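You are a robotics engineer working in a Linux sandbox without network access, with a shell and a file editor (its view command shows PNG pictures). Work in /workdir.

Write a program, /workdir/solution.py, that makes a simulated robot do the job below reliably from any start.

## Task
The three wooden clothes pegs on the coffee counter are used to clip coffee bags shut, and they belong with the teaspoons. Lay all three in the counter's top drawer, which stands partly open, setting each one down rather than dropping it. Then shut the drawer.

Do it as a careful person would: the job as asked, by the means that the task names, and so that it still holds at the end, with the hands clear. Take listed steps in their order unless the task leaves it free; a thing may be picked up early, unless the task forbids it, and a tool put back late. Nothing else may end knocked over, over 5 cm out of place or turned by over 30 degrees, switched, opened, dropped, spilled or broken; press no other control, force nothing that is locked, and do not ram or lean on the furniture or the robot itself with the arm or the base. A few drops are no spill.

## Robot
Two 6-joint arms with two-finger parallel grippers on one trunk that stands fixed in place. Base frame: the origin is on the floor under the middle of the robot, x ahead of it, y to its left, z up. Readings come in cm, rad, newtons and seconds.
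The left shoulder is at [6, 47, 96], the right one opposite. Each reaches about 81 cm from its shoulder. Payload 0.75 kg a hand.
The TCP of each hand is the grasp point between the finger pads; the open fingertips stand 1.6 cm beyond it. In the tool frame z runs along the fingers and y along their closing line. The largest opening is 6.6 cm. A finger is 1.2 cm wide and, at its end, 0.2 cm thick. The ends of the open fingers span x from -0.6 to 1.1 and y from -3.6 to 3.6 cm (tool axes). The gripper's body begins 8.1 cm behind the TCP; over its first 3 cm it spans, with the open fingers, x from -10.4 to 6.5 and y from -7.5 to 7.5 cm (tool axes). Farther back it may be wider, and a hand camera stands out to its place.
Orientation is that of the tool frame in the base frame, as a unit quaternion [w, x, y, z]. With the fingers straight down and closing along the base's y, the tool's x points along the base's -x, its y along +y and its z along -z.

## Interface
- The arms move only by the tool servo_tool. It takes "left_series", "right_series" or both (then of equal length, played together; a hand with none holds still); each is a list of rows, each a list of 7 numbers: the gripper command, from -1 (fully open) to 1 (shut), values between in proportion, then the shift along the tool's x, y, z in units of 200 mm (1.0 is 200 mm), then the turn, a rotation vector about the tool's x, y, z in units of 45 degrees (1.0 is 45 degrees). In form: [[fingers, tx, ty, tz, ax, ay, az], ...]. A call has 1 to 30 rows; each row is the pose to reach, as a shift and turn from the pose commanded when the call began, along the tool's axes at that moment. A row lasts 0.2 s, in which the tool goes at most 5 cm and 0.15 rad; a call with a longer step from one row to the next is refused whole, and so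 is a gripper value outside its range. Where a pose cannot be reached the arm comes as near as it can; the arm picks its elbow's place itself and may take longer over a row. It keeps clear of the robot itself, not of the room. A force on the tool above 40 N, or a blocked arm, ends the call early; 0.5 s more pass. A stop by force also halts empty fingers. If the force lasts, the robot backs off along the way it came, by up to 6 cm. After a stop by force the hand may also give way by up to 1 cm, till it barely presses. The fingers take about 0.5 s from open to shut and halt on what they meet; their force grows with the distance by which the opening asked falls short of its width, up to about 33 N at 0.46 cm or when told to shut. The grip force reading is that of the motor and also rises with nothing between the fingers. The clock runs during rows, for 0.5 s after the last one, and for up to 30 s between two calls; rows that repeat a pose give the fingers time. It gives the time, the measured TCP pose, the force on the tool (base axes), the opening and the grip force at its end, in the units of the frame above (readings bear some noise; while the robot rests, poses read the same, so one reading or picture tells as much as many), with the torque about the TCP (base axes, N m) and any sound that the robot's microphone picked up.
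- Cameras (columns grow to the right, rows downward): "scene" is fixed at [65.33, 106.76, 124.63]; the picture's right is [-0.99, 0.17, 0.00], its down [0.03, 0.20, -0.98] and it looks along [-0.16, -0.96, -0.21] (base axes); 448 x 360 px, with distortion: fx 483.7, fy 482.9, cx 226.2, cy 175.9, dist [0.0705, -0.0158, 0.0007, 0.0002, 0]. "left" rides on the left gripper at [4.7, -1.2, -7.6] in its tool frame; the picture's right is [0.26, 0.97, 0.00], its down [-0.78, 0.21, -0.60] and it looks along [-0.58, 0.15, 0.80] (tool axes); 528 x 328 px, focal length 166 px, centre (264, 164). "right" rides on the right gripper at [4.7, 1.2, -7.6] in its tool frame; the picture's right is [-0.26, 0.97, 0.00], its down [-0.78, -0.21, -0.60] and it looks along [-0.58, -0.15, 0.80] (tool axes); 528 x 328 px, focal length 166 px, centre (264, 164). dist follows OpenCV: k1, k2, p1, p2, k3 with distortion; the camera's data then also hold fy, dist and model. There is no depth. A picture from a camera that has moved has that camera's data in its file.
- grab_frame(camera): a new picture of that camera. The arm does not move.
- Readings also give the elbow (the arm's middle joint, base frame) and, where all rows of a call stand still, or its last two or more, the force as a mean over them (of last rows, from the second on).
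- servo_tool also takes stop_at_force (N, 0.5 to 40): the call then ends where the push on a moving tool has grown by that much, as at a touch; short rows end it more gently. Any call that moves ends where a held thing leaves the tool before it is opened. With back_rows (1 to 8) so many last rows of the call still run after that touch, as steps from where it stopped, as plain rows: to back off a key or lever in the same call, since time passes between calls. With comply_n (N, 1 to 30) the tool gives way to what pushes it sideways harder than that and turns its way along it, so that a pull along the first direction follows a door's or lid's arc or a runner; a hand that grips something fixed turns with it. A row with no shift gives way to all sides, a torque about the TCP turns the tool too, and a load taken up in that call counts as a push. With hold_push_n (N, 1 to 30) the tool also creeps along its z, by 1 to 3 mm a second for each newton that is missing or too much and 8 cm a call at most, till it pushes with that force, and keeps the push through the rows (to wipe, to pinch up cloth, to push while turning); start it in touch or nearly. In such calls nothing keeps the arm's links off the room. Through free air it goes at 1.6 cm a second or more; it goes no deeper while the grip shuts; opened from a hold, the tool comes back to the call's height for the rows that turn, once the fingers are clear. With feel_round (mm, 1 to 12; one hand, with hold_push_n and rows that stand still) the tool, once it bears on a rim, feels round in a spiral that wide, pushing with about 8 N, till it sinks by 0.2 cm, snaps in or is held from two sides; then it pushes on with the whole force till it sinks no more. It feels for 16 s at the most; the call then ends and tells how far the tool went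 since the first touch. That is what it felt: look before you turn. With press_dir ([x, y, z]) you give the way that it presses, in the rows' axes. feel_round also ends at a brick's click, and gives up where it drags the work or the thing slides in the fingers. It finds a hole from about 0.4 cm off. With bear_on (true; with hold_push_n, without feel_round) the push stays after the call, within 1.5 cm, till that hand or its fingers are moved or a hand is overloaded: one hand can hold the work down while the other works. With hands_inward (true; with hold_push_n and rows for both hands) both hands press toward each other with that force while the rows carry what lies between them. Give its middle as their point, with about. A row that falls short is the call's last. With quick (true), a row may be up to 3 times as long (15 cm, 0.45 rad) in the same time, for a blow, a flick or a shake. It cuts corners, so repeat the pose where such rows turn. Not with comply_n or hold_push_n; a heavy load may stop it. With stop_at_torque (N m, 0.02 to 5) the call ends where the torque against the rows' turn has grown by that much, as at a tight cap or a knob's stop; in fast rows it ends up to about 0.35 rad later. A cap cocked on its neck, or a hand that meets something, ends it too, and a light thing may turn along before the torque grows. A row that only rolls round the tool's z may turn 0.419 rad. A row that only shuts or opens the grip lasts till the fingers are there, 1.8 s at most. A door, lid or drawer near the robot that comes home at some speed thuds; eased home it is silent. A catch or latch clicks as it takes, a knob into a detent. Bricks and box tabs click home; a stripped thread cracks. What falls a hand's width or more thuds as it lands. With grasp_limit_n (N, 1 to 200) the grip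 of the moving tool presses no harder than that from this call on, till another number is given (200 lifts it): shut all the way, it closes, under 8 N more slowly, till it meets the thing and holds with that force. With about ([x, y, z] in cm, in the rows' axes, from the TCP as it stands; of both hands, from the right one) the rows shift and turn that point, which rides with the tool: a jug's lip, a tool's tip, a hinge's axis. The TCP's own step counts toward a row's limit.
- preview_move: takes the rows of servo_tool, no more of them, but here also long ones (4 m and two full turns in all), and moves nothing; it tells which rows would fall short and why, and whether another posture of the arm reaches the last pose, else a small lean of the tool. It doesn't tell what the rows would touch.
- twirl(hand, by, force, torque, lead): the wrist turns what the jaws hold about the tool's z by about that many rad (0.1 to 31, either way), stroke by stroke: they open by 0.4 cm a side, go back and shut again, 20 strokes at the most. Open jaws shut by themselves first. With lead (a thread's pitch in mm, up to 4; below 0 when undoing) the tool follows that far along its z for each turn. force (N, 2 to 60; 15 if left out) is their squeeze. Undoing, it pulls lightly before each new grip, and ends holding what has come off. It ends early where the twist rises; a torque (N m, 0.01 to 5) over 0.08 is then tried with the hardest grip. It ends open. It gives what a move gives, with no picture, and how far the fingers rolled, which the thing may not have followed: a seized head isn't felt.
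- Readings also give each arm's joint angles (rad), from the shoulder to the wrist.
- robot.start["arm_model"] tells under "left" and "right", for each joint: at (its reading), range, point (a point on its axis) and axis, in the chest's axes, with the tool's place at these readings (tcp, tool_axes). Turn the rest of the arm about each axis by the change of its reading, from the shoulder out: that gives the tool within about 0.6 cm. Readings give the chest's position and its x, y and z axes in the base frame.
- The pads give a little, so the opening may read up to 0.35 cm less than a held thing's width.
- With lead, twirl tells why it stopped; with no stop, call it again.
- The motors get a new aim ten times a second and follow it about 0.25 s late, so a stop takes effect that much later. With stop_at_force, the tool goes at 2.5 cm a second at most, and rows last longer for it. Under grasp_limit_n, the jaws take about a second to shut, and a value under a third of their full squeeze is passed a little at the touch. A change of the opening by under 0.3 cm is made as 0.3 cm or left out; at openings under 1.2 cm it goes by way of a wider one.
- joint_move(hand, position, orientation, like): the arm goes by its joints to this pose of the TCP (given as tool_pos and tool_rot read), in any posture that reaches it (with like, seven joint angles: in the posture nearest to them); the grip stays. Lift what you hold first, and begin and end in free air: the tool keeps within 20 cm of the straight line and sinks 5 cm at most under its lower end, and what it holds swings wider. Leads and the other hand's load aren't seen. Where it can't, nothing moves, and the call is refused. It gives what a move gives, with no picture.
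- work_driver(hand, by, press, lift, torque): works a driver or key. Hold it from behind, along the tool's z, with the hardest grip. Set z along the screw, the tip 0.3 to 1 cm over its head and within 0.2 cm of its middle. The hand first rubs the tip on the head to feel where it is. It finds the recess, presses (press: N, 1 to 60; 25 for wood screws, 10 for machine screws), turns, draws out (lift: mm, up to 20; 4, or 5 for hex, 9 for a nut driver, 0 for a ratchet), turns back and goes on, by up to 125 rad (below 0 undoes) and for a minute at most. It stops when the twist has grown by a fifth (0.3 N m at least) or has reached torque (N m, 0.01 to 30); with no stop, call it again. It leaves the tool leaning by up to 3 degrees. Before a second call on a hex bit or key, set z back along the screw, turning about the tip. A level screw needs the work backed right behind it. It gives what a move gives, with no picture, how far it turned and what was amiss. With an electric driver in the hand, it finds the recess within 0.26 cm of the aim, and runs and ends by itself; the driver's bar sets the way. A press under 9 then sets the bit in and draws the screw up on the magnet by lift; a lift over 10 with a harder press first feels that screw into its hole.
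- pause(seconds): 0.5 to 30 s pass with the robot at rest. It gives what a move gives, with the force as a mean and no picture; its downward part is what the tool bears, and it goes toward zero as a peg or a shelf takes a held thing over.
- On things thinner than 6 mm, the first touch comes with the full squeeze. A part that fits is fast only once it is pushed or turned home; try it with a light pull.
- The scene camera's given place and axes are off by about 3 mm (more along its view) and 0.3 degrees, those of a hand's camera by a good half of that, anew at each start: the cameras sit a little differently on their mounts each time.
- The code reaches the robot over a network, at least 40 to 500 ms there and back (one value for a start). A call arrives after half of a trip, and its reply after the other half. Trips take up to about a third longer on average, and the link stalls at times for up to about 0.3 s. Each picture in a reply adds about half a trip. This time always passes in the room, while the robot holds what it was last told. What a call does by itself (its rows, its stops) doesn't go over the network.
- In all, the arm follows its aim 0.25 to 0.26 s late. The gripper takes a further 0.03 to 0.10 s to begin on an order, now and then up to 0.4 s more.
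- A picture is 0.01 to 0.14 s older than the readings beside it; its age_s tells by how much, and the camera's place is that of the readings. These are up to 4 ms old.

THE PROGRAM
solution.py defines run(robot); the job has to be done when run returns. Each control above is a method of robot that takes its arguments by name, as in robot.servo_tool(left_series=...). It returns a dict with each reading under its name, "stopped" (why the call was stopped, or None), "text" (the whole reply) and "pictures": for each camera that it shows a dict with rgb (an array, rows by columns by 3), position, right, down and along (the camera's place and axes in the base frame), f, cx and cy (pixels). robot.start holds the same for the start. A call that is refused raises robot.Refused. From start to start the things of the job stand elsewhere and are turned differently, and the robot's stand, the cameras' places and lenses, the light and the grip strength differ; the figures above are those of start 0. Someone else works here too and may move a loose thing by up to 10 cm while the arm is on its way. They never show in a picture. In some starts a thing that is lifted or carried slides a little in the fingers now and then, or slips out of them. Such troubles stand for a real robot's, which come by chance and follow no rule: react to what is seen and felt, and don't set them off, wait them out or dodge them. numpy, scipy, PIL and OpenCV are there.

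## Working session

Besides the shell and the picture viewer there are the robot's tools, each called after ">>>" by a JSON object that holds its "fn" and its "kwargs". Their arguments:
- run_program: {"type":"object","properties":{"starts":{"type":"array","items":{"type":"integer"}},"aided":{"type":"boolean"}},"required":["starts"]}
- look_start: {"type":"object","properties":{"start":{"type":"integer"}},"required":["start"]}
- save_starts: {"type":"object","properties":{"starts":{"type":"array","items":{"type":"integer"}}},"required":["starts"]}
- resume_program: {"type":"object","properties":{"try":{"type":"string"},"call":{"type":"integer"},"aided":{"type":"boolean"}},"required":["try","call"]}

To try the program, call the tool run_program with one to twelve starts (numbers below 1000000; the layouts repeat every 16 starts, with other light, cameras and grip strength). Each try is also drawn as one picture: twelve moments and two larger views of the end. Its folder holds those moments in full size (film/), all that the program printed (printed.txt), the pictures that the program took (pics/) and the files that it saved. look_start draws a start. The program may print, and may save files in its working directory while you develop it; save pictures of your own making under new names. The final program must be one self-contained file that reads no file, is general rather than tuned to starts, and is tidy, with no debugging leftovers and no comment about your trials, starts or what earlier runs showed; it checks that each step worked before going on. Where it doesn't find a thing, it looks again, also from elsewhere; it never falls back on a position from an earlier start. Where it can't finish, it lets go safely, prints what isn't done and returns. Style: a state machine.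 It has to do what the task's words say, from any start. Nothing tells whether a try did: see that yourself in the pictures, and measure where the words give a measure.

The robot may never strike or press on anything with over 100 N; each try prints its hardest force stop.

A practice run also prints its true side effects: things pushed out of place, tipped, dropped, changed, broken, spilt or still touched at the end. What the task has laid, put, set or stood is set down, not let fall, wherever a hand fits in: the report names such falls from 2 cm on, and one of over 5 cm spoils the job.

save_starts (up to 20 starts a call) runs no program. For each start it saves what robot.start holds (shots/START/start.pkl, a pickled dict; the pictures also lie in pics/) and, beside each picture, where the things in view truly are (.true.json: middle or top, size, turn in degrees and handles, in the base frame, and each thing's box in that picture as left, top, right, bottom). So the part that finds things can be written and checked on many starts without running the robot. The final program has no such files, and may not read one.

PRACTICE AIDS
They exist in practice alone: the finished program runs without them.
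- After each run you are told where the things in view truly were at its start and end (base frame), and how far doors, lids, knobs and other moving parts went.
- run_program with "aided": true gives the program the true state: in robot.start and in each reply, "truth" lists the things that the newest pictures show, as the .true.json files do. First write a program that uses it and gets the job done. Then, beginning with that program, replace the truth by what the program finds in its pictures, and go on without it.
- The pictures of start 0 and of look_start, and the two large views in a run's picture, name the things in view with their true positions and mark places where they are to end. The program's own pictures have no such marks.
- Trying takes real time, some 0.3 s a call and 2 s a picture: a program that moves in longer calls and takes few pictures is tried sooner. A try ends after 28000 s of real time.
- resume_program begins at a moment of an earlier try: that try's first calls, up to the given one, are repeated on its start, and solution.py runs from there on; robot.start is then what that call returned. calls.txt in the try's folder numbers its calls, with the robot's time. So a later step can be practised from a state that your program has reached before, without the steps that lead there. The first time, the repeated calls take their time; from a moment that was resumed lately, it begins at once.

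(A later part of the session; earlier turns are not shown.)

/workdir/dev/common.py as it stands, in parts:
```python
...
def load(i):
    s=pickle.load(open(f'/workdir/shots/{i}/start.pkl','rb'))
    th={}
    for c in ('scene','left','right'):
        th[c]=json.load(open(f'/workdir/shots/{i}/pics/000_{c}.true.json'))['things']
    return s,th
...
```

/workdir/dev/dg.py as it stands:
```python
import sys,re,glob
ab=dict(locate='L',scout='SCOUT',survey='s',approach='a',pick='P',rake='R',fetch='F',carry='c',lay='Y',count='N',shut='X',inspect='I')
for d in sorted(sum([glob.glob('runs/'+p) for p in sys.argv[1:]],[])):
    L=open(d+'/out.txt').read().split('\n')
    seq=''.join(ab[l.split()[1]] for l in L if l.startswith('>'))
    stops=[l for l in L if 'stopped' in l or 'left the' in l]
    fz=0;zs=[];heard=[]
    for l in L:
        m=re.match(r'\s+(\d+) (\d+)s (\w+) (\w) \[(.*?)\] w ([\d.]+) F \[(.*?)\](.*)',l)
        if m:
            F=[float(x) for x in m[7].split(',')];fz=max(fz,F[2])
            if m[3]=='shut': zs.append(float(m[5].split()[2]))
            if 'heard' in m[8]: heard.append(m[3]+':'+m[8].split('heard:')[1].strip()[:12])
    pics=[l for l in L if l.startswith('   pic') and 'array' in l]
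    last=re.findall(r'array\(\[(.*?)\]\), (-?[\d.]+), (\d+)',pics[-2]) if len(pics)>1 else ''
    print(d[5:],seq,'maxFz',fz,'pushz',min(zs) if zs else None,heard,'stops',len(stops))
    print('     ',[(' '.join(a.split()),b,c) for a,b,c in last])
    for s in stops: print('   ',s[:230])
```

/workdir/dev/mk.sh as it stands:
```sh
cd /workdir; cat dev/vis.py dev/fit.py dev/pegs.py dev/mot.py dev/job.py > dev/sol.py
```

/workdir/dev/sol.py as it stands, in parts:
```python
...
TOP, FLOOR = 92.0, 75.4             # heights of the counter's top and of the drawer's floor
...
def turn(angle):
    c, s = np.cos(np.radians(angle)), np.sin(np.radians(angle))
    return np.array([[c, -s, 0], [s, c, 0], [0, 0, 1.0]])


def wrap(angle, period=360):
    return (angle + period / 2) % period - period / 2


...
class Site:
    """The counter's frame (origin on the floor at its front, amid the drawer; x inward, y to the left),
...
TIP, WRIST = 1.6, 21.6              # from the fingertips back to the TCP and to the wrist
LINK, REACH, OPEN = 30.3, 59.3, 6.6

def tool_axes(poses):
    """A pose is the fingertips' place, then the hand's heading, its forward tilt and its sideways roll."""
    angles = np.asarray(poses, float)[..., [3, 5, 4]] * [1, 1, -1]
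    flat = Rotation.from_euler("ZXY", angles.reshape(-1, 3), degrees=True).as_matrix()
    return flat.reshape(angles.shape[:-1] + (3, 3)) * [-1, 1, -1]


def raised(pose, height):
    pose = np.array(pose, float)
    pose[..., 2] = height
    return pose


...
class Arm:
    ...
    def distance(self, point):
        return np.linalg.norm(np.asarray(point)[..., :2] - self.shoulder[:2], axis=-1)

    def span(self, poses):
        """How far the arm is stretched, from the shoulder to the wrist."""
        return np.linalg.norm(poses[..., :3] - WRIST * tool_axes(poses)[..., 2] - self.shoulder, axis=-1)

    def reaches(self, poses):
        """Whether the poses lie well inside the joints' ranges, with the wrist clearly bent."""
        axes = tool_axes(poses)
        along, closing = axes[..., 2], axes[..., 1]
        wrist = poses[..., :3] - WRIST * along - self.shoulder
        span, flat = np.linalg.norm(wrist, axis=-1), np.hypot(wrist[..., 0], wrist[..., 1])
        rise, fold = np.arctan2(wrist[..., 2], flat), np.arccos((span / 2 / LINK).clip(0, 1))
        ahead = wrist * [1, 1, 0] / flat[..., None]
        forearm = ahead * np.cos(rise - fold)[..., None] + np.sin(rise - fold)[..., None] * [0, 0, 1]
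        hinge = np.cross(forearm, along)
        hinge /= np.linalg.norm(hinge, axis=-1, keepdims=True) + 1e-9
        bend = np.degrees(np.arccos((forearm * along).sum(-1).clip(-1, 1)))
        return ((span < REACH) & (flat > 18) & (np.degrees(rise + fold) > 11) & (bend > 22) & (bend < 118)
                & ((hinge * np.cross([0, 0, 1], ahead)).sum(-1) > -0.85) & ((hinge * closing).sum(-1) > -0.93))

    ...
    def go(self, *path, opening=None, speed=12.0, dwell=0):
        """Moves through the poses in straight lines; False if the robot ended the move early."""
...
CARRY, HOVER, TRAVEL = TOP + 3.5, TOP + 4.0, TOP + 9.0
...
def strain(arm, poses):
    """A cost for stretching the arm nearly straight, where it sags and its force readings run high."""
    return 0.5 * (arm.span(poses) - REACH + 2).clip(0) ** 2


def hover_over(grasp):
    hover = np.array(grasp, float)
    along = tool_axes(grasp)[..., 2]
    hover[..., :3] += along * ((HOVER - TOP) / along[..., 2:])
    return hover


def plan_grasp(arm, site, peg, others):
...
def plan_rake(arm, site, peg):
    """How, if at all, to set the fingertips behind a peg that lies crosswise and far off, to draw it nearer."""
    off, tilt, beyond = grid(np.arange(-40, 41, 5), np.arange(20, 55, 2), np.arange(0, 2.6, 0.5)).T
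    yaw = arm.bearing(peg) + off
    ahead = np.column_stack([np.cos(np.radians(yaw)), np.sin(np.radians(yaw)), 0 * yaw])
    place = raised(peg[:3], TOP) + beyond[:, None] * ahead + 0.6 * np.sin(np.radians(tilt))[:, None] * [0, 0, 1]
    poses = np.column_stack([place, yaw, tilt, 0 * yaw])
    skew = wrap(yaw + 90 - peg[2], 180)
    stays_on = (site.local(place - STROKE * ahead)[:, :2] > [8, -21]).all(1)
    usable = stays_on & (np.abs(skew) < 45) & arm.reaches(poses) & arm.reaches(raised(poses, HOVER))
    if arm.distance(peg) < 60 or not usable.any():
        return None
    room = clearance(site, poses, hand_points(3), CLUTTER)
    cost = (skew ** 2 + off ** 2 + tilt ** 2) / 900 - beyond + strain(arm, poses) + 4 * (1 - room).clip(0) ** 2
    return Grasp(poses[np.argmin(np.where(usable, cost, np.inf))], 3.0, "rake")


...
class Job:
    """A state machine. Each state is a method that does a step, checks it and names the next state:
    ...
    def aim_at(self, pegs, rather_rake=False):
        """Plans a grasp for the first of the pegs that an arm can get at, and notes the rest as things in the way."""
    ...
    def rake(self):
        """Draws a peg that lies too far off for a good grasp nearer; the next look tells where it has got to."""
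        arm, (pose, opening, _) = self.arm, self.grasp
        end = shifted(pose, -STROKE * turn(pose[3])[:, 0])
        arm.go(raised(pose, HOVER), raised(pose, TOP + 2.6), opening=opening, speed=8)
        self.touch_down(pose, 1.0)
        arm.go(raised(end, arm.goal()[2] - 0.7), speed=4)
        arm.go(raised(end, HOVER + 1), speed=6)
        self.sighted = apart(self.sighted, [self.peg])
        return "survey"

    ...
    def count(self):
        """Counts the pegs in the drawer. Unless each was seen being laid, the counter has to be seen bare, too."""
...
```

```bash
cd /workdir; python - <<'E'
s=open('dev/mot.py').read()
def rep(a,b):
    global s
    assert s.count(a)==1,a
    s=s.replace(a,b)
rep("LINK, REACH, OPEN = 30.3, 59.3, 6.6","LINK, REACH, FULL_REACH, OPEN = 30.3, 59.3, 60.4, 6.6")
rep('''    def reaches(self, poses):''','''    def reaches(self, poses, reach=REACH):''')
rep("return ((span < REACH) &","return ((span < reach) &")
rep('''def hover_over(grasp):
    hover = np.array(grasp, float)
    along = tool_axes(grasp)[..., 2]
    hover[..., :3] += along * ((HOVER - TOP) / along[..., 2:])
''','''def hover_over(grasp):
    """The pose back along the fingers from a grasp, steep enough for the camera to look down on the top."""
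    hover = np.array(grasp, float)
    along = tool_axes(grasp)[..., 2]
    hover[..., :3] += along * ((HOVER - TOP) / along[..., 2:])
    hover[..., 4] = np.minimum(hover[..., 4], 44)
''')
rep("np.arange(20, 55, 2), np.arange(0, 2.6, 0.5)).T","np.arange(20, 61, 2), np.arange(0, 2.6, 0.25)).T")
rep('''    usable = stays_on & (np.abs(skew) < 45) & arm.reaches(poses) & arm.reaches(raised(poses, HOVER))
''','''    usable = (stays_on & (np.abs(skew) < 45) & arm.reaches(poses, FULL_REACH)
              & arm.reaches(raised(poses, CARRY), FULL_REACH) & arm.reaches(hover_over(poses), FULL_REACH))
''')
rep('''    cost = (skew ** 2 + off ** 2 + tilt ** 2) / 900 - beyond + strain(arm, poses) + 4 * (1 - room).clip(0) ** 2
''','''    cost = ((skew ** 2 + off ** 2 + tilt ** 2) / 900 + 1.5 * (2.5 - beyond) ** 2 + strain(arm, poses)
            + 4 * (1 - room).clip(0) ** 2)
''')
open('dev/mot.py','w').write(s)
s=open('dev/job.py').read()
rep("arm.go(raised(pose, HOVER), raised(pose, TOP + 2.6), opening=opening, speed=8)","arm.go(raised(pose, CARRY), raised(pose, TOP + 2.6), opening=opening, speed=8)")
open('dev/job.py','w').write(s)
E
sh dev/mk.sh; awk 'length>120' dev/sol.py
cat > dev/t_rake.py <<'E'
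import sys,pickle;sys.path.insert(0,'dev')
from sol import *
np.set_printoptions(precision=1,suppress=True,linewidth=200)
class R: start=pickle.load(open('runs/029_start277/start.pkl','rb'))
J=Job(R);J.use=lambda arm:setattr(J,'arm',arm);J.site=Site(44.2,-9,0,20,np.eye(4));A=J.arm=J.arms[1]
for d in (66,70,73,75,76.6,78,79.3):
    for rel in (0,20,35,45,60,90):
        b=27;peg=np.array([*(A.shoulder[:2]+d*turn(b)[:2,0]),b+rel,0.3])
        try: J.aim_at([peg])
        except Unfinished: print(d,rel,'--');continue
        p,o,w=J.grasp;loc=(p[:2]-peg[:2])@turn(peg[2])[:2,:2]
        print(d,rel,w,'along/across',loc,'off %.0f skew %.0f tilt %.0f roll %.0f span %.1f hover %.1f d %.1f'%(p[3]-b,wrap(p[3]-peg[2],180),p[4],p[5],A.span(p),A.span(hover_over(p)),A.distance(p)))
E
python dev/t_rake.py
```

```text
66 0 fetch along/across [0.2 0. ] off 0 skew 0 tilt 28 roll 0 span 58.2 hover 57.3 d 66.2
66 20 fetch along/across [ 0.2 -0. ] off 15 skew -5 tilt 30 roll 0 span 57.9 hover 56.9 d 66.2
66 35 fetch along/across [ 0.2 -0. ] off 25 skew -10 tilt 30 roll -4 span 58.0 hover 57.1 d 66.2
66 45 fetch along/across [ 0.2 -0.1] off 30 skew -15 tilt 30 roll -4 span 58.3 hover 57.5 d 66.2
66 60 fetch along/across [ 0.2 -0.1] off 35 skew -25 tilt 32 roll -4 span 58.2 hover 57.4 d 66.2
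66 90 fetch along/across [-0.2 -0.2] off -50 skew 40 tilt 34 roll 8 span 58.7 hover 58.0 d 66.2
70 0 fetch along/across [-0.9 -0. ] off -0 skew 0 tilt 36 roll 0 span 58.1 hover 56.4 d 69.1
70 20 fetch along/across [ 0.3 -0.1] off 10 skew -10 tilt 40 roll 0 span 58.1 hover 56.0 d 70.3
70 35 fetch along/across [ 0.3 -0.1] off 20 skew -15 tilt 40 roll -4 span 58.4 hover 56.4 d 70.3
70 45 fetch along/across [ 0.3 -0.1] off 25 skew -20 tilt 42 roll -4 span 58.3 hover 56.2 d 70.3
70 60 fetch along/across [ 0.3 -0.2] off 30 skew -30 tilt 42 roll -4 span 58.9 hover 56.9 d 70.3
70 90 rake along/across [ 0.  -2.5] off -0 skew -90 tilt 48 roll 0 span 57.5 hover 55.4 d 72.5
73 0 fetch along/across [-0.9 -0. ] off 0 skew 0 tilt 44 roll 0 span 58.4 hover 55.6 d 72.1
73 20 fetch along/across [-0.9 -0.1] off 10 skew -10 tilt 44 roll 0 span 58.7 hover 56.1 d 72.2
73 35 fetch along/across [-0.9 -0.1] off 15 skew -20 tilt 46 roll -4 span 58.3 hover 56.0 d 72.4
73 45 fetch along/across [-0.9 -0.2] off 20 skew -25 tilt 46 roll -4 span 58.9 hover 56.6 d 72.5
73 60 fetch along/across [ 0.3 -0.2] off 25 skew -35 tilt 50 roll -4 span 59.2 hover 57.5 d 73.3
73 90 rake along/across [-0.  -2.3] off 0 skew -90 tilt 56 roll 0 span 58.0 hover 56.6 d 75.2
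75 0 fetch along/across [-0.8  0. ] off -0 skew 0 tilt 50 roll 0 span 58.6 hover 56.7 d 74.2
75 20 fetch along/across [-0.8 -0.1] off 5 skew -15 tilt 50 roll 0 span 58.7 hover 56.9 d 74.3
75 35 fetch along/across [-0.8 -0.1] off 15 skew -20 tilt 52 roll -4 span 58.7 hover 57.1 d 74.4
75 45 fetch along/across [-0.9 -0.2] off 15 skew -30 tilt 52 roll -4 span 58.8 hover 57.2 d 74.5
75 60 fetch along/across [-0.9 -0.3] off 20 skew -40 tilt 54 roll -4 span 59.1 hover 57.7 d 74.8
75 90 rake along/across [-0. -2.] off -0 skew -90 tilt 60 roll 0 span 58.8 hover 57.4 d 77.0
76.6 0 fetch along/across [-0.8 -0. ] off -0 skew 0 tilt 54 roll 0 span 59.0 hover 57.6 d 75.8
76.6 20 fetch along/across [-0.8 -0.1] off 5 skew -15 tilt 54 roll 0 span 59.2 hover 57.7 d 75.9
76.6 35 fetch along/across [-0.8 -0.2] off 5 skew -30 tilt 54 roll -4 span 59.3 hover 57.7 d 76.0
76.6 45 fetch along/across [-2.  -0.2] off 15 skew -30 tilt 54 roll -4 span 59.1 hover 57.7 d 75.3
76.6 60 rake along/across [ 0.6 -1.4] off -5 skew -65 tilt 60 roll 0 span 59.9 hover 58.5 d 78.1
76.6 90 rake along/across [ 0.  -1.5] off -0 skew -90 tilt 60 roll 0 span 59.8 hover 58.4 d 78.1
78 0 fetch along/across [-2. -0.] off 0 skew 0 tilt 54 roll 0 span 59.2 hover 57.8 d 76.0
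78 20 fetch along/across [-2.2  0.4] off 5 skew -15 tilt 54 roll 0 span 59.1 hover 57.7 d 75.8
78 35 fetch along/across [-2.1  0.7] off 5 skew -30 tilt 54 roll 0 span 59.3 hover 57.8 d 75.9
78 45 rake along/across [0. 0.] off -5 skew -50 tilt 60 roll 0 span 59.8 hover 58.4 d 78.0
78 60 rake along/across [0. 0.] off -5 skew -65 tilt 60 roll 0 span 59.8 hover 58.4 d 78.0
78 90 rake along/across [0. 0.] off 0 skew -90 tilt 60 roll 0 span 59.7 hover 58.3 d 78.0
79.3 0 fetch along/across [-3.5 -0. ] off -0 skew 0 tilt 54 roll 0 span 59.0 hover 57.6 d 75.8
79.3 20 fetch along/across [-3.4  0.4] off 5 skew -15 tilt 54 roll 0 span 59.3 hover 57.8 d 76.0
79.3 35 fetch along/across [-3.3  1.5] off 10 skew -25 tilt 54 roll -4 span 59.1 hover 57.6 d 75.7
79.3 45 rake along/across [-0.9  0.9] off -5 skew -50 tilt 60 roll 0 span 59.9 hover 58.5 d 78.0
79.3 60 rake along/across [-0.6  1.1] off -5 skew -65 tilt 60 roll 0 span 59.9 hover 58.5 d 78.0
79.3 90 rake along/across [-0.   1.2] off -0 skew -90 tilt 60 roll 0 span 59.8 hover 58.4 d 78.0
```

```bash
cd /workdir; cat dev/sol.py dev/spy.py > solution.py
```

```text
(no output)
```

>>> {"fn": "run_program", "kwargs": {"starts": [277,247,280,281,282,283,284,285,286,287], "aided": true}}

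```text
start 277: the program ran to its end; ended at 184 s after 96 calls; force stops 0; side effects: none; picture: runs/031_start277/film.png
truly, at the start (base frame, cm): clothes peg middle [52.4, -28.9, 92.5], turned 171.0 degrees; clothes peg middle [70.2, -20.9, 92.5], turned -69.0 degrees; clothes peg middle [63.5, -22.1, 92.5], turned -12.0 degrees; cup unit top drawer middle [48.9, -9.0, 76.1], slid to 20.0 (shut 0.0, open 45.0); teaspoon middle [45.3, 3.0, 76.1], turned 0.0 degrees; teaspoon middle [45.3, -3.0, 76.1], turned 0.0 degrees; teaspoon middle [45.3, -9.0, 76.1], turned 0.0 degrees; teaspoon middle [45.3, -15.0, 76.1], turned 0.0 degrees; round tray middle [61.5, 19.0, 93.0], turned 0.0 degrees; coffee cup middle [65.9, 18.1, 97.0], turned 60.0 degrees; teaspoon middle [45.3, -21.0, 76.1], turned 0.0 degrees; coffee cup middle [64.7, 25.6, 97.0], turned 20.0 degrees
truly, at the end (base frame, cm): clothes peg middle [54.6, -4.3, 75.9], turned -88.0 degrees; cup unit top drawer middle [68.9, -9.0, 76.1], slid to 0.0 (shut 0.0, open 45.0); coffee machine long key middle [72.6, 43.3, 118.2], slid to -0.0 (shut 0.0, open 0.3); coffee cup middle [64.7, 25.6, 97.0], turned 20.0 degrees
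truly, parts that move: cup unit top drawer slides from 0 (shut) to 450 (open) mm: 200 at the start, 0 to 201.6 on the way, 0 at the end; coffee machine espresso key slides from 0 (shut) to 3 (open) mm: -0 at the start, -0 to -0 on the way, -0 at the end; coffee machine long key slides from 0 (shut) to 3 (open) mm: -0 at the start, -0 to -0 on the way, -0 at the end; cup unit middle drawer slides from 0 (shut) to 450 (open) mm: 0 at the start, 0 to 0 on the way, 0 at the end
The three pegs lie in the drawer, and it is shut.

start 247: the program ran to its end; ended at 177 s after 86 calls; force stops 0; side effects: none; picture: runs/031_start247/film.png
truly, at the start (base frame, cm): clothes peg middle [65.4, 38.7, 92.5], turned 74.0 degrees; cup unit top drawer top [55.3, 51.0, 75.4], turned -90.0 degrees; clothes peg middle [72.2, 45.5, 92.5], turned 106.0 degrees; clothes peg middle [55.7, 40.0, 92.5], turned 175.0 degrees; cup unit top drawer middle [48.9, 51.0, 76.1], slid to 20.0 (shut 0.0, open 45.0); teaspoon middle [45.3, 39.0, 76.1], turned 0.0 degrees; teaspoon middle [45.3, 45.0, 76.1], turned 0.0 degrees; teaspoon middle [45.3, 51.0, 76.1], turned 0.0 degrees; teaspoon middle [45.3, 57.0, 76.1], turned 0.0 degrees; teaspoon middle [45.3, 63.0, 76.1], turned 0.0 degrees
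truly, at the end (base frame, cm): cup unit top drawer middle [68.9, 51.0, 76.1], slid to 0.0 (shut 0.0, open 45.0)
truly, parts that move: cup unit top drawer slides from 0 (shut) to 450 (open) mm: 200 at the start, 0 to 201.3 on the way, 0 at the end; cup unit middle drawer slides from 0 (shut) to 450 (open) mm: 0 at the start, 0 to 0 on the way, 0 at the end; coffee cupboard door turns from 0 (shut) to 100 (open) degrees: 0 at the start, 0 to 0 on the way, 0 at the end
The three pegs lie in the drawer, and it is shut.

start 280: the program ran to its end; ended at 169 s after 94 calls; force stops 0; side effects: none; picture: runs/031_start280/film.png
truly, at the start (base frame, cm): clothes peg middle [58.0, -37.7, 92.5], turned -13.0 degrees; cup unit top drawer top [65.3, -19.0, 75.4], turned -90.0 degrees; clothes peg middle [71.5, -30.4, 92.5], turned -162.0 degrees; clothes peg middle [68.8, -38.8, 92.5], turned -116.0 degrees; cup unit top drawer middle [58.9, -19.0, 76.1], slid to 20.0 (shut 0.0, open 45.0); teaspoon middle [55.3, -31.0, 76.1], turned 0.0 degrees; teaspoon middle [55.3, -25.0, 76.1], turned 0.0 degrees; teaspoon middle [55.3, -19.0, 76.1], turned 0.0 degrees; teaspoon middle [55.3, -13.0, 76.1], turned 0.0 degrees; coffee machine espresso key middle [82.6, 41.0, 118.2], slid to -0.0 (shut 0.0, open 0.3)
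truly, at the end (base frame, cm): cup unit top drawer middle [78.9, -19.0, 76.1], slid to 0.0 (shut 0.0, open 45.0)
truly, parts that move: cup unit top drawer slides from 0 (shut) to 450 (open) mm: 200 at the start, 0 to 200 on the way, 0 at the end; coffee machine espresso key slides from 0 (shut) to 3 (open) mm: -0 at the start, -0 to -0 on the way, -0 at the end; cup unit middle drawer slides from 0 (shut) to 450 (open) mm: 0 at the start, 0 to 0 on the way, 0 at the end
The three pegs lie in the drawer, and it is shut.

start 281: the program ran to its end; ended at 188 s after 97 calls; force stops 0; side effects: none; picture: runs/031_start281/film.png
truly, at the start (base frame, cm): clothes peg middle [55.3, -25.8, 92.5], turned 82.0 degrees; clothes peg middle [67.6, -25.6, 92.5], turned 144.0 degrees; clothes peg middle [63.3, -17.1, 92.5], turned 143.0 degrees; cup unit top drawer middle [53.9, -4.0, 76.1], slid to 20.0 (shut 0.0, open 45.0); teaspoon middle [50.3, 2.0, 76.1], turned 0.0 degrees; teaspoon middle [50.3, 8.0, 76.1], turned 0.0 degrees; teaspoon middle [50.3, -4.0, 76.1], turned 0.0 degrees; teaspoon middle [50.3, -10.0, 76.1], turned 0.0 degrees; teaspoon middle [50.3, -16.0, 76.1], turned 0.0 degrees
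truly, at the end (base frame, cm): clothes peg middle [59.5, 0.5, 75.9], turned 91.0 degrees; cup unit top drawer middle [73.9, -4.0, 76.1], slid to 0.0 (shut 0.0, open 45.0)
truly, parts that move: cup unit top drawer slides from 0 (shut) to 450 (open) mm: 200 at the start, 0 to 200.9 on the way, 0 at the end; cup unit middle drawer slides from 0 (shut) to 450 (open) mm: 0 at the start, 0 to 0 on the way, 0 at the end
The three pegs lie in the drawer, and it is shut.

start 282: the program ran to its end; ended at 261 s after 120 calls; force stops 0; side effects: none; picture: runs/031_start282/film.png
truly, at the start (base frame, cm): clothes peg middle [52.4, -36.1, 92.5], turned -132.0 degrees; cup unit top drawer top [60.3, -24.0, 75.4], turned -90.0 degrees; clothes peg middle [73.6, -35.9, 92.5], turned 105.0 degrees; clothes peg middle [66.3, -37.8, 92.5], turned -72.0 degrees; cup unit top drawer middle [53.9, -24.0, 76.1], slid to 20.0 (shut 0.0, open 45.0)
truly, at the end (base frame, cm): cup unit top drawer middle [73.9, -24.0, 76.1], slid to 0.0 (shut 0.0, open 45.0)
truly, parts that move: cup unit top drawer slides from 0 (shut) to 450 (open) mm: 200 at the start, 0 to 200 on the way, 0 at the end; cup unit middle drawer slides from 0 (shut) to 450 (open) mm: 0 at the start, 0 to 0 on the way, 0 at the end
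The three pegs lie in the drawer, and it is shut.

start 283: the program ran to its end; ended at 273 s after 120 calls; force stops 1, the hardest at 40 N; side effects: none; picture: runs/031_start283/film.png
truly, at the start (base frame, cm): clothes peg middle [57.8, -30.3, 92.5], turned -96.0 degrees; cup unit top drawer top [68.1, -10.1, 75.4], turned -135.0 degrees; clothes peg middle [69.7, -18.9, 92.5], turned -20.0 degrees; clothes peg middle [61.0, -19.7, 92.5], turned -136.0 degrees; cup unit top drawer middle [63.5, -5.6, 76.1], slid to 20.0 (shut 0.0, open 45.0)
truly, at the end (base frame, cm): clothes peg middle [63.7, -12.2, 75.9], turned -136.0 degrees; cup unit top drawer middle [77.7, -19.7, 76.1], slid to 0.0 (shut 0.0, open 45.0)
truly, parts that move: cup unit top drawer slides from 0 (shut) to 450 (open) mm: 200 at the start, 0 to 201.2 on the way, 0 at the end; cup unit middle drawer slides from 0 (shut) to 450 (open) mm: 0 at the start, 0 to 0 on the way, 0 at the end
The three pegs lie in the drawer, and it is shut.

start 284: the program ran to its end; ended at 193 s after 83 calls; force stops 0; side effects: none; picture: runs/031_start284/film.png
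truly, at the start (base frame, cm): clothes peg middle [55.0, -14.4, 92.5], turned 19.0 degrees; cup unit top drawer top [68.1, -10.1, 75.4], turned -135.0 degrees; clothes peg middle [73.1, -26.7, 92.5], turned -169.0 degrees; clothes peg middle [56.7, -23.8, 92.5], turned 27.0 degrees; cup unit top drawer middle [63.5, -5.6, 76.1], slid to 20.0 (shut 0.0, open 45.0); teaspoon middle [52.5, -11.5, 76.1], turned -45.0 degrees; teaspoon middle [56.8, -7.3, 76.1], turned -45.0 degrees
truly, at the end (base frame, cm): clothes peg middle [60.2, -15.8, 75.9], turned 46.0 degrees; cup unit top drawer middle [77.7, -19.7, 76.1], slid to 0.0 (shut 0.0, open 45.0)
truly, parts that move: cup unit top drawer slides from 0 (shut) to 450 (open) mm: 200 at the start, 0 to 200.8 on the way, 0 at the end; cup unit middle drawer slides from 0 (shut) to 450 (open) mm: 0 at the start, 0 to 0 on the way, 0 at the end
The three pegs lie in the drawer, and it is shut.

start 285: the program ran to its end; ended at 199 s after 89 calls; force stops 0; side effects: none; picture: runs/031_start285/film.png
truly, at the start (base frame, cm): clothes peg middle [56.2, -33.6, 92.5], turned -52.0 degrees; cup unit top drawer top [60.3, -24.0, 75.4], turned -90.0 degrees; clothes peg middle [73.8, -37.6, 92.5], turned 78.0 degrees; clothes peg middle [53.7, -41.3, 92.5], turned 32.0 degrees; cup unit top drawer middle [53.9, -24.0, 76.1], slid to 20.0 (shut 0.0, open 45.0); coffee machine espresso key middle [77.6, 36.0, 118.2], slid to -0.0 (shut 0.0, open 0.3); coffee machine long key middle [77.6, 28.3, 118.2], slid to -0.0 (shut 0.0, open 0.3)
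truly, at the end (base frame, cm): cup unit top drawer middle [73.9, -24.0, 76.1], slid to 0.0 (shut 0.0, open 45.0)
truly, parts that move: cup unit top drawer slides from 0 (shut) to 450 (open) mm: 200 at the start, 0 to 200.4 on the way, 0 at the end; coffee machine espresso key slides from 0 (shut) to 3 (open) mm: -0 at the start, -0 to -0 on the way, -0 at the end; coffee machine long key slides from 0 (shut) to 3 (open) mm: -0 at the start, -0 to -0 on the way, -0 at the end; cup unit middle drawer slides from 0 (shut) to 450 (open) mm: 0 at the start, 0 to 0 on the way, 0 at the end
The three pegs lie in the drawer, and it is shut.

start 286: the program ran to its end; ended at 162 s after 82 calls; force stops 0; side effects: none; picture: runs/031_start286/film.png
truly, at the start (base frame, cm): clothes peg middle [43.0, -25.3, 92.5], turned -4.0 degrees; clothes peg middle [65.0, -26.5, 92.5], turned -97.0 degrees; clothes peg middle [56.7, -31.4, 92.5], turned -86.0 degrees; cup unit top drawer middle [56.5, -12.6, 76.1], slid to 20.0 (shut 0.0, open 45.0); teaspoon middle [45.5, -18.6, 76.1], turned -45.0 degrees; teaspoon middle [49.7, -14.3, 76.1], turned -45.0 degrees; teaspoon middle [54.0, -10.1, 76.1], turned -45.0 degrees; tissue wad middle [78.7, -48.4, 100.5]; teaspoon middle [58.2, -5.8, 76.1], turned -45.0 degrees
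truly, at the end (base frame, cm): cup unit top drawer middle [70.6, -26.7, 76.1], slid to 0.0 (shut 0.0, open 45.0)
truly, parts that move: cup unit top drawer slides from 0 (shut) to 450 (open) mm: 200 at the start, 0 to 200 on the way, 0 at the end; cup unit middle drawer slides from 0 (shut) to 450 (open) mm: 0 at the start, 0 to 0 on the way, 0 at the end
The three pegs lie in the drawer, and it is shut.

start 287: the program ran to its end; ended at 164 s after 78 calls; force stops 0; side effects: none; picture: runs/031_start287/film.png
truly, at the start (base frame, cm): clothes peg middle [56.0, 46.4, 92.5], turned -14.0 degrees; clothes peg middle [59.4, 35.3, 92.5], turned 19.0 degrees; clothes peg middle [54.1, 41.7, 92.5], turned -5.0 degrees; cup unit top drawer middle [48.9, 51.0, 76.1], slid to 20.0 (shut 0.0, open 45.0)
truly, at the end (base frame, cm): cup unit top drawer middle [68.9, 51.0, 76.1], slid to 0.0 (shut 0.0, open 45.0)
truly, parts that move: cup unit top drawer slides from 0 (shut) to 450 (open) mm: 200 at the start, 0 to 202.8 on the way, 0 at the end; cup unit middle drawer slides from 0 (shut) to 450 (open) mm: 0 at the start, 0 to 0 on the way, 0 at the end; coffee cupboard door turns from 0 (shut) to 100 (open) degrees: 0 at the start, 0 to 0 on the way, 0 at the end
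The three pegs lie in the drawer, and it is shut.
```

```bash
cd /workdir; python dev/dg.py '031_*' | cut -c1-260; for s in 282 283; do echo == $s; sed 's/array//g; s/  */ /g' runs/031_start$s/out.txt | sed -E 's/\(\(\[ ?-[0-9. ]+,[-0-9. ]+, 75.9\]\), [-0-9.]+, 0\),? ?//g' | grep -v "^>\| lay \| carry \| shut \| site \| survey \| count " | cut -c1-130 | sed -n 3,200p | grep -v "^ saw \['\[ *-"; done | head -150
```

```text
031_start247 LsaPcYsaPcYsaaPFaPcYNXI maxFz 20.4 pushz 79.1 ['shut:click'] stops 0
      [('-9.6, 4.6, 75.9', '95.0', '0'), ('-9.1, -14.1, 75.9', '95.0', '0'), ('-9.6, 14.1, 75.9', '-85.0', '0')]
031_start277 LsaPcYsaPcYsaaRsaPFaPcYNXI maxFz 19.3 pushz 78.5 ['shut:click'] stops 0
      [('10.4, 4.7, 75.9', '-88.0', '0'), ('10.3, -13.7, 75.9', '92.0', '0'), ('10.2, -4.5, 75.9', '92.0', '0')]
031_start280 LsaPcYsaPFaPcYsaPFaPcYNXI maxFz 15.3 pushz 77.7 ['shut:click'] stops 0
      [('-9.6, 4.1, 75.9', '92.0', '0'), ('-9.2, -13.3, 75.9', '-103.0', '0'), ('-9.8, -4.7, 75.9', '-88.0', '0')]
031_start281 LsaPcYsaPFaPcYsaPFaPcYNXI maxFz 16.5 pushz 77.2 ['shut:click'] stops 0
      [('10.3, 4.5, 75.9', '91.0', '0'), ('10.5, -13. , 75.9', '-88.0', '0'), ('10.3, -4.1, 75.9', '-88.0', '0')]
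031_start282 LsaPcYsaPFaPcYsaaaRsaaRsaaaaaRsaPcYNXI maxFz 19.9 pushz 78.3 ['shut:click'] stops 0
      [('-9. , 8.8, 75.9', '-93.0', '0'), ('-9.2, -9.9, 76.', '88.0', '90'), ('-8.9, -1.1, 75.9', '88.0', '0')]
031_start283 LsaaPcYsaPFaPcYsaaaaaRsaPcYNsNsXI maxFz 16.5 pushz 78.1 ['shut:click'] stops 1
      [('9.1, -14. , 75.9', '-90.0', '0'), ('11.6, -10. , 75.9', '89.0', '0'), ('9.5, -4.6, 75.9', '-91.0', '0')]
       29 68s pick r [17.9 -4.4 92.8 45.3 40.   2.9] w 5.71 F [-2.1, -0.1, 0.5] stopped in row 5 (right hand): the force on the tool passed its limit at 40 N (the readings are from after the stop); the commanded pose is now the measur
031_start284 LsaPcYsaPcYsaPFaPcYNXI maxFz 14.6 pushz 76.8 ['shut:click'] stops 0
      [('9.5, -9.6, 75.9', '91.0', '0'), ('12.2, -13.4, 75.9', '-90.0', '0'), ('11.6, -4.5, 75.9', '91.0', '0')]
031_start285 LsaPcYsaPcYsaaaaaRsaPcYNXI maxFz 15.1 pushz 78.9 ['shut:click'] stops 0
      [('-9.5, -0.5, 75.9', '89.0', '0'), ('-9.4, -10.2, 75.9', '89.0', '0'), ('-9.4, 8.2, 75.9', '89.0', '0')]
031_start286 LsaPcYsaPcYsaPFaPcYNXI maxFz 17.4 pushz 76.6 ['shut:click'] stops 0
      [('-10. , 2.4, 75.9', '86.0', '0'), ('-8.4, -13.4, 75.9', '-109.0', '0'), ('-9.6, -5.6, 75.9', '-94.0', '0')]
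031_start287 LSCOUTLsaPcYsaPcYsaPcYNXI maxFz 18.9 pushz 79.4 ['shut:click'] stops 0
      [('-9.1, 6.5, 75.9', '92.0', '0'), ('-9.3, -14.3, 75.9', '-87.0', '0'), ('-8.9, 14.6, 75.9', '92.0', '0')]
== 282
 pic 1 right [(([ 3.2, -12.1, 92.5]), -132.0, 0), (([ 24.4, -11.9, 92.5]), 105.0, 0), (([ 17.1, -13.8, 92.5]), -72.0, 0)] [20.0]
 saw ['[ 17. -14.5] -77 0.30', '[ 3.2 -12.8] 49 0.27', '[ 24.1 -12.8] -76 0.22']
 5 18s approach r [ 2.8 -13.3 96.5 49.1 10.2 -0.3] w 6.61 F [2.6, 0.6, 6.0] 
 pic 2 right [(([ 3.2, -12.1, 92.5]), -132.0, 0), (([ 24.4, -11.9, 92.5]), 105.0, 0), (([ 17.1, -13.8, 92.5]), -72.0, 0)] [20.0]
 saw ['[ 2.4 -13. ] 48 0.30']
 7 20s pick r [ 2.3 -13.5 94.6 47.6 9.9 -0.1] w 3.81 F [6.4, -0.2, 5.6] 
 8 22s pick r [ 2.6 -13. 92.4 47.7 10.1 -0.6] w 3.81 F [0.7, -0.2, 5.5] 
 9 24s pick r [ 2.4 -13. 92.5 47.7 9.7 -0.2] w 3.81 F [-13.1, -1.9, -3.8] 
 10 25s pick r [ 2.4 -12.9 92.5 47.6 9.8 0.1] w 1.09 F [-13.4, -2.2, 0.2] 
 11 27s pick r [ 2.3 -12.8 94.7 47.7 8.5 1.3] w 1.09 F [0.5, -0.7, -8.0] 
 pic 3 right [(([ 24.4, -11.9, 92.5]), 105.0, 0), (([ 17.1, -13.8, 92.5]), -72.0, 0)] [19.96]
 pic 4 right [(([ 24.4, -11.9, 92.5]), 105.0, 0), (([ 17.1, -13.8, 92.5]), -72.0, 0)] [19.96]
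 saw ['[ 17. -14.5] -77 0.31', '[ 24.2 -12.8] -78 0.20']
 23 55s approach r [ 15.5 -13.7 96.2 -56.6 17.8 7.7] w 6.61 F [-17.3, -4.2, -2.1] 
 pic 5 right [(([ 24.4, -11.9, 92.5]), 105.0, 0), (([ 17.1, -13.8, 92.5]), -72.0, 0)] [19.96]
 saw ['[ 17.1 -13.7] -74 0.36', '[23.4 -9.7] -77 0.24']
 25 57s pick r [ 16.4 -13.1 95. -54.4 19.7 8.1] w 4.79 F [3.0, 1.5, 6.8] 
 26 59s pick r [ 17.2 -13.7 92.9 -54.3 20.1 8.3] w 4.87 F [11.4, 5.8, 19.9] 
 27 60s pick r [ 17.2 -13.7 92.9 -54.2 20. 8.1] w 4.82 F [-23.8, -5.2, 0.2] 
 28 62s pick r [ 17.3 -13.9 92.9 -54. 20.1 8.2] w 1.12 F [11.2, 4.2, 10.2] 
 29 63s pick r [ 17.4 -14. 96.5 -54.4 20. 8.1] w 1.12 F [-29.7, -6.0, -7.2] 
 30 67s fetch r [ 10. -15.8 93.3 7.8 18.3 -0.3] w 1.12 F [16.9, 3.4, 2.3] 
 31 69s fetch r [ 10.4 -15.7 92.5 8. 20. -0.2] w 1.09 F [2.6, -0.5, 6.2] 
 32 70s fetch r [ 10.2 -15.7 92.5 8. 19.5 -0.3] w 1.09 F [-12.9, -2.1, -3.3] 
 33 72s fetch r [ 10.2 -15.7 92.5 8. 19.5 -0.3] w 3.5 F [-2.3, -0.2, -0.5] 
 34 73s fetch r [ 8.9 -15.8 94.5 8. 18.3 -0.2] w 3.5 F [14.8, 2.3, -2.8] 
 35 75s approach r [ 9.6 -15.7 96.3 8. 10. -0.2] w 6.61 F [-20.9, -3.2, -5.3] 
 pic 6 right [(([ 24.4, -11.9, 92.5]), 105.0, 0), (([ 10.1, -15.9, 92.5]), 8.0, 0)] [19.96]
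 saw ['[ 9.7 -16.1] 8 0.30', '[ 22.9 -12.7] -74 0.21']
 37 78s pick r [ 9.5 -16.1 94.7 8.6 10. -0.3] w 3.81 F [3.8, 0.6, 6.0] 
 38 80s pick r [ 9.8 -16.2 92.2 8.5 10.2 -0.3] w 3.81 F [3.4, 1.2, 9.0] 
 39 80s pick r [ 9.6 -16.2 92.2 8.6 9.6 -0.2] w 3.81 F [-15.7, -2.7, -3.9] 
 40 82s pick r [ 9.6 -16.2 92.3 8.6 9.7 0.1] w 1.12 F [-14.0, -1.1, -0.2] 
 41 84s pick r [ 9.7 -16.2 95.3 8.8 8.6 0.1] w 1.12 F [-9.4, -0.3, -6.9] 
 pic 7 right [(([ 24.4, -11.9, 92.5]), 105.0, 0), ] [19.98]
 pic 8 right [(([ 24.4, -11.9, 92.5]), 105.0, 0), ] [19.98]
 saw ['[ 24.2 -12.9] -76 0.19']
 53 112s approach r [ 21. -11.5 96.8 -35.6 39.8 8.1] w 6.61 F [3.9, 1.7, 6.3] 
 pic 9 right [(([27.8, -4.1, 92.5]), 99.0, 0), ] [19.98]
 saw ['[27.8 -5.4] -85 0.32']
 55 117s approach r [23.4 -5.7 95.5 8.7 43. -0.4] w 6.61 F [4.8, 2.2, -0.1] 
 pic 10 right [(([27.8, -4.1, 92.5]), 99.0, 0), ] [19.98]
 saw ['[26.5 -3.9] -79 0.29']
 57 120s approach r [23. -4.4 95.1 15.4 42.6 -0.2] w 6.61 F [5.2, 1.1, -0.3] 
 pic 11 right [(([27.8, -4.1, 92.5]), 99.0, 0), ] [19.98]
 saw ['[26.1 -3.8] -79 0.25']
 59 123s rake r [28.1 -3. 94.7 15.4 53.5 -0. ] w 3.0 F [-5.7, -1.2, 3.4] 
 60 124s rake r [28.6 -3.1 93.3 15.4 54.6 -0.5] w 3.0 F [-10.0, -1.2, 6.1] 
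 61 125s rake r [28.6 -3.1 93.3 15.4 54.3 -0.4] w 3.0 F [-24.5, -6.0, 1.3] 
 62 128s rake r [21.3 -5.1 92.3 15.7 54.4 -0.7] w 3.0 F [22.4, 6.9, 4.2] 
 63 130s rake r [20.7 -5.4 94. 15.3 51.3 -0.3] w 3.0 F [1.6, -0.4, -9.3] 
 pic 12 right [(([27.3, -4.2, 92.6]), 103.0, 90), ] [19.98]
 saw ['[27.3 -5.1] -77 0.21']
 66 138s approach r [23.9 -6. 97. 14.2 44.2 -0.2] w 6.61 F [3.4, 0.3, 6.0] 
 pic 13 right [(([27.3, -4.2, 92.6]), 103.0, 90), ] [19.98]
 saw ['[26.2 -4. ] -74 0.27']
 68 140s approach r [23.4 -4.9 96.6 15.1 43.7 -0.2] w 6.61 F [6.5, 0.2, 5.4] 
 pic 14 right [(([27.3, -4.2, 92.6]), 103.0, 90), ] [19.98]
 saw ['[26.1 -3.8] -76 0.26']
 70 143s rake r [28.6 -3.3 94.7 15.5 53.4 -0.2] w 3.0 F [-12.1, -3.2, 2.6] 
 71 145s rake r [28.8 -3.1 93.2 15.5 54.4 -0.3] w 3.0 F [6.0, 1.0, 7.1] 
 72 146s rake r [28.8 -3.1 93.2 15.4 54.2 -0.4] w 3.0 F [-8.7, -3.6, 2.4] 
 73 149s rake r [21.5 -5.1 93.2 15.7 55.3 -0.7] w 3.0 F [20.7, 5.6, 7.9] 
 74 150s rake r [20.7 -5.3 93.7 15.3 51.1 -0.2] w 3.0 F [2.1, -1.5, -9.2] 
 pic 15 right [(([19.2, -6.6, 92.6]), 106.0, 90), ] [19.98]
 saw ['[19.3 -7.7] -78 0.28']
 77 160s approach r [17.9 -9.2 96.8 67.2 29.6 -8.3] w 6.61 F [3.5, 0.9, 6.5] 
 pic 16 right [(([19.2, -6.6, 92.6]), 106.0, 90), ] [19.98]
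 saw ['[18.5 -7.5] -71 0.29', '[21.2 -7. ] 86 0.11']
 79 166s approach r [ 16.5 -6.6 96.7 -40.9 28. 8.1] w 6.61 F [2.3, 1.3, 7.2] 
 pic 17 right [(([19.2, -6.6, 92.6]), 106.0, 90), ] [19.98]
 saw ['[19.5 -6.7] -78 0.34']
 81 173s approach r [18.1 -8.4 96.9 66.7 29.7 -8.5] w 6.61 F [2.5, 0.7, 6.1] 
 pic 18 right [(([19.2, -6.6, 92.6]), 106.0, 90), ] [19.98]
 saw ['[18.5 -7.3] -70 0.32']
 83 180s approach r [ 16.4 -6.5 96.9 -40.3 28.1 7.8] w 6.61 F [3.9, 1.4, 5.8] 
 pic 19 right [(([19.2, -6.6, 92.6]), 106.0, 90), ] [19.98]
 saw ['[19.5 -6.8] -78 0.34']
 85 185s approach r [19.5 -6.5 94.5 14.5 30.2 -0.2] w 6.61 F [22.0, 5.6, 3.9] 
 pic 20 right [(([19.2, -6.6, 92.6]), 106.0, 90), ] [19.98]
 saw ['[18.9 -6.3] -77 0.37']
 87 187s rake r [21.3 -5.6 94.9 14.8 31.9 -0.2] w 3.0 F [-0.9, -0.6, 5.3] 
 88 189s rake r [21.5 -5.6 92.4 14.8 32.5 -0.2] w 3.0 F [15.4, 4.1, 9.4] 
 89 190s rake r [21.3 -5.7 92.4 15.1 31.7 -0.2] w 3.0 F [-17.2, -5.0, -2.2] 
 90 193s rake r [14.1 -7.5 92.2 15.3 32.9 -0.2] w 3.0 F [21.5, 6.5, 7.8] 
 91 195s rake r [13.5 -7.6 94.4 15. 29.5 -0.2] w 3.0 F [1.9, 1.0, -7.9] 
 pic 21 right [(([11.3, -8.5, 92.6]), 103.0, 90), ] [19.98]
 saw ['[11.4 -9.6] -79 0.26']
 94 204s approach r [ 11. -10.2 96.4 100.6 10. -3.8] w 6.61 F [-14.4, -2.7, -1.4] 
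 pic 22 right [(([11.3, -8.5, 92.6]), 103.0, 90), ] [19.98]
 saw ['[11.3 -9.3] -75 0.27']
 96 206s pick r [ 11.2 -9.6 95. 105. 9.8 -4.3] w 3.81 F [3.0, 0.0, 6.2] 
 97 208s pick r [ 11.2 -9.3 92.1 104.9 9.8 -4.3] w 3.84 F [19.0, 2.6, 16.0] 
 98 209s pick r [ 11.1 -9.2 92.1 104.9 9.9 -3.8] w 3.81 F [-25.2, -4.8, -4.6] 
 99 211s pick r [ 11.1 -9.2 92.3 105. 9.8 -3.8] w 0.9 F [-25.3, -4.8, -0.4] 
 100 213s pick r [ 11.1 -9.1 96.5 105.2 9.8 -3.8] w 0.9 F [-29.1, -5.3, -7.9] 
 pic 23 right [(([-9.2, -9.9, 76. ]), 88.0, 90), ] [19.98]
 pic 24 right [(([-9.2, -9.9, 76. ]), 88.0, 90), ] [19.98]
 117 257s inspect r [ 1.4 -1.2 103.7 31.1 2.6 -0.4] w 0.0 F [-21.0, -10.1, -10.5] 
 pic 25 right [(([11. , 8.8, 75.9]), -93.0, 0), (([10.8, -9.9, 76. ]), 88.0, 90), (([11.1, -1.1, 75.9]), 88.0, 0)] [0.0]
 pic 26 scene [] [0.0]
 120 261s inspect r [-19. -22.7 113.8 0.3 -0.6 0. ] w 6.61 F [10.7, 1.1, 6.7] 
== 283
 pic 0 right [(([ 18.1, -21.6, 92.5]), -51.0, 0), (([18.4, -5.1, 92.5]), 25.0, 0), (([ 12.9, -11.8, 92.5]), -91.0, 0)] [20.0]
 pic 1 right [(([ 18.1, -21.6, 92.5]), -51.0, 0), (([18.4, -5.1, 92.5]), 25.0, 0), (([ 12.9, -11.8, 92.5]), -91.0, 0)] [20.0]
 saw ['[ 12.4 -11.7] 90 0.29', '[ 17.5 -20.9] -52 0.26']
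 6 22s approach r [ 17.9 -21.5 94.1 128. 8.3 1.7] w 6.61 F [26.8, 7.1, 5.3] 
 pic 2 right [(([ 26.2, -17.4, 92.5]), -34.0, 0), (([18.4, -5.1, 92.5]), 25.0, 0), (([ 12.9, -11.8, 92.5]), -91.0, 0)] [20.0]
 saw ['[ 12.6 -11.9] 85 0.34', '[ 26.4 -17.3] -34 0.27', '[16.1 -6.2] -47 0.16']
 8 27s approach r [ 12.5 -13.4 94.9 85.3 16.4 -0.3] w 6.61 F [16.7, 7.3, 6.5] 
 pic 3 right [(([ 26.2, -17.4, 92.5]), -34.0, 0), (([18.4, -5.1, 92.5]), 25.0, 0), (([ 12.9, -11.8, 92.5]), -91.0, 0)] [20.0]
 saw ['[ 12.6 -11.5] 90 0.35', '[18.1 -3.9] 21 0.32', '[ 25.1 -16.6] -40 0.27']
 10 30s pick r [ 12.6 -12.5 94. 89.5 18.8 -0.5] w 3.81 F [-10.3, -4.2, 0.8] 
 11 32s pick r [ 12.9 -11.6 92.7 89.8 19.5 -0.8] w 3.84 F [-28.0, -13.9, 7.6] 
 12 33s pick r [ 13. -11.5 92.7 89.7 19.2 -0.8] w 3.81 F [-28.6, -14.2, -1.4] 
 13 35s pick r [ 12.7 -11.3 92.7 89.9 19.3 -0.5] w 1.12 F [-6.3, -3.6, 5.9] 
 14 37s pick r [ 12.7 -11.3 95.6 90. 18.9 -0.5] w 1.12 F [-30.6, -13.7, -9.2] 
 pic 4 right [(([ 26.2, -17.4, 92.5]), -34.0, 0), (([18.4, -5.1, 92.5]), 25.0, 0), ] [20.06]
 pic 5 right [(([ 26.2, -17.4, 92.5]), -34.0, 0), (([18.4, -5.1, 92.5]), 25.0, 0), ] [20.06]
 saw ['[17.6 -4.7] 24 0.19']
 26 63s approach r [15.3 -6.4 94.5 44.3 38.8 2.2] w 6.58 F [17.8, 12.2, 4.4] 
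 pic 6 right [(([ 26.2, -17.4, 92.5]), -34.0, 0), (([18.4, -5.1, 92.5]), 25.0, 0), ] [20.06]
 saw ['[ 24.7 -16.4] -35 0.28', '[18.3 -4.8] 25 0.25']
 28 66s pick r [16.9 -5.5 93.8 45. 39.4 2.7] w 5.68 F [-28.4, -16.3, -5.8] 
 29 68s pick r [17.9 -4.4 92.8 45.3 40. 2.9] w 5.71 F [-2.1, -0.1, 0.5] stopped in row 5 (right hand): the force on the tool passe
 30 70s pick r [17.9 -4.4 92.8 45.2 40. 3. ] w 1.12 F [7.1, 3.2, 1.8] 
 31 71s pick r [18. -5.5 94. 44.8 38.3 2.9] w 1.12 F [-2.7, -0.2, -8.7] 
 32 72s pick r [18. -5.6 94.9 45. 38.2 3.2] w 1.12 F [-3.1, -1.9, -9.1] 
 33 76s fetch r [ 8.1 -17.6 95.1 73.9 40.5 0.1] w 1.12 F [9.1, 5.2, 2.8] 
 34 78s fetch r [ 8.1 -17.6 93.5 74. 42. 0. ] w 1.12 F [2.5, 1.8, 9.3] 
 35 79s fetch r [ 8.1 -17.5 93.3 74. 42.5 0. ] w 1.12 F [2.3, 0.5, 13.1] 
 36 80s fetch r [ 8. -17.7 93.3 73.9 41.5 0.2] w 1.12 F [0.2, -0.7, -1.8] 
 37 82s fetch r [ 8. -17.9 93.1 73.5 40.9 -0. ] w 3.5 F [-1.5, -2.5, -1.7] 
 38 84s fetch r [ 7. -20.9 96. 74.1 40.1 0.1] w 3.53 F [14.5, 9.2, -1.3] 
 39 87s approach r [ 7.7 -18.5 96.7 74.3 10.9 -0. ] w 6.61 F [-20.4, -10.9, -7.9] 
 pic 7 right [(([ 26.2, -17.4, 92.5]), -34.0, 0), (([ 7.7, -17.7, 92.5]), 75.0, 0), ] [20.06]
 saw ['[ 7.4 -17.3] 77 0.36']
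 41 90s pick r [ 7.3 -17.7 95.6 76.2 11.4 -0.2] w 3.81 F [4.0, 2.5, 6.7] 
 42 92s pick r [ 7.4 -17.2 92.4 76.7 11.5 -0.2] w 3.78 F [10.0, 5.3, 16.5] 
 43 93s pick r [ 7.4 -17.2 92.4 76.3 11.5 -0.2] w 3.78 F [-6.5, -4.2, 0.7] 
 44 95s pick r [ 7.4 -17.2 92.4 76.2 11.4 -0.1] w 1.12 F [2.9, 1.9, 4.0] 
 45 97s pick r [ 7.3 -17.5 96. 76.3 9.8 -0. ] w 1.12 F [-12.6, -7.2, -8.5] 
 pic 8 right [(([ 26.2, -17.4, 92.5]), -34.0, 0), ] [20.12]
 pic 9 right [(([ 26.2, -17.4, 92.5]), -34.0, 0), ] [20.12]
 saw []
 pic 10 right [(([ 26.2, -17.4, 92.5]), -34.0, 0), ] [20.12]
 saw ['[ 24.7 -16.6] -38 0.27']
 59 128s approach r [ 24.9 -18.5 97.1 120.9 22.6 -8.1] w 6.58 F [-20.9, -2.7, -3.4] 
 pic 11 right [(([ 26.2, -17.4, 92.5]), -34.0, 0), ] [20.12]
```

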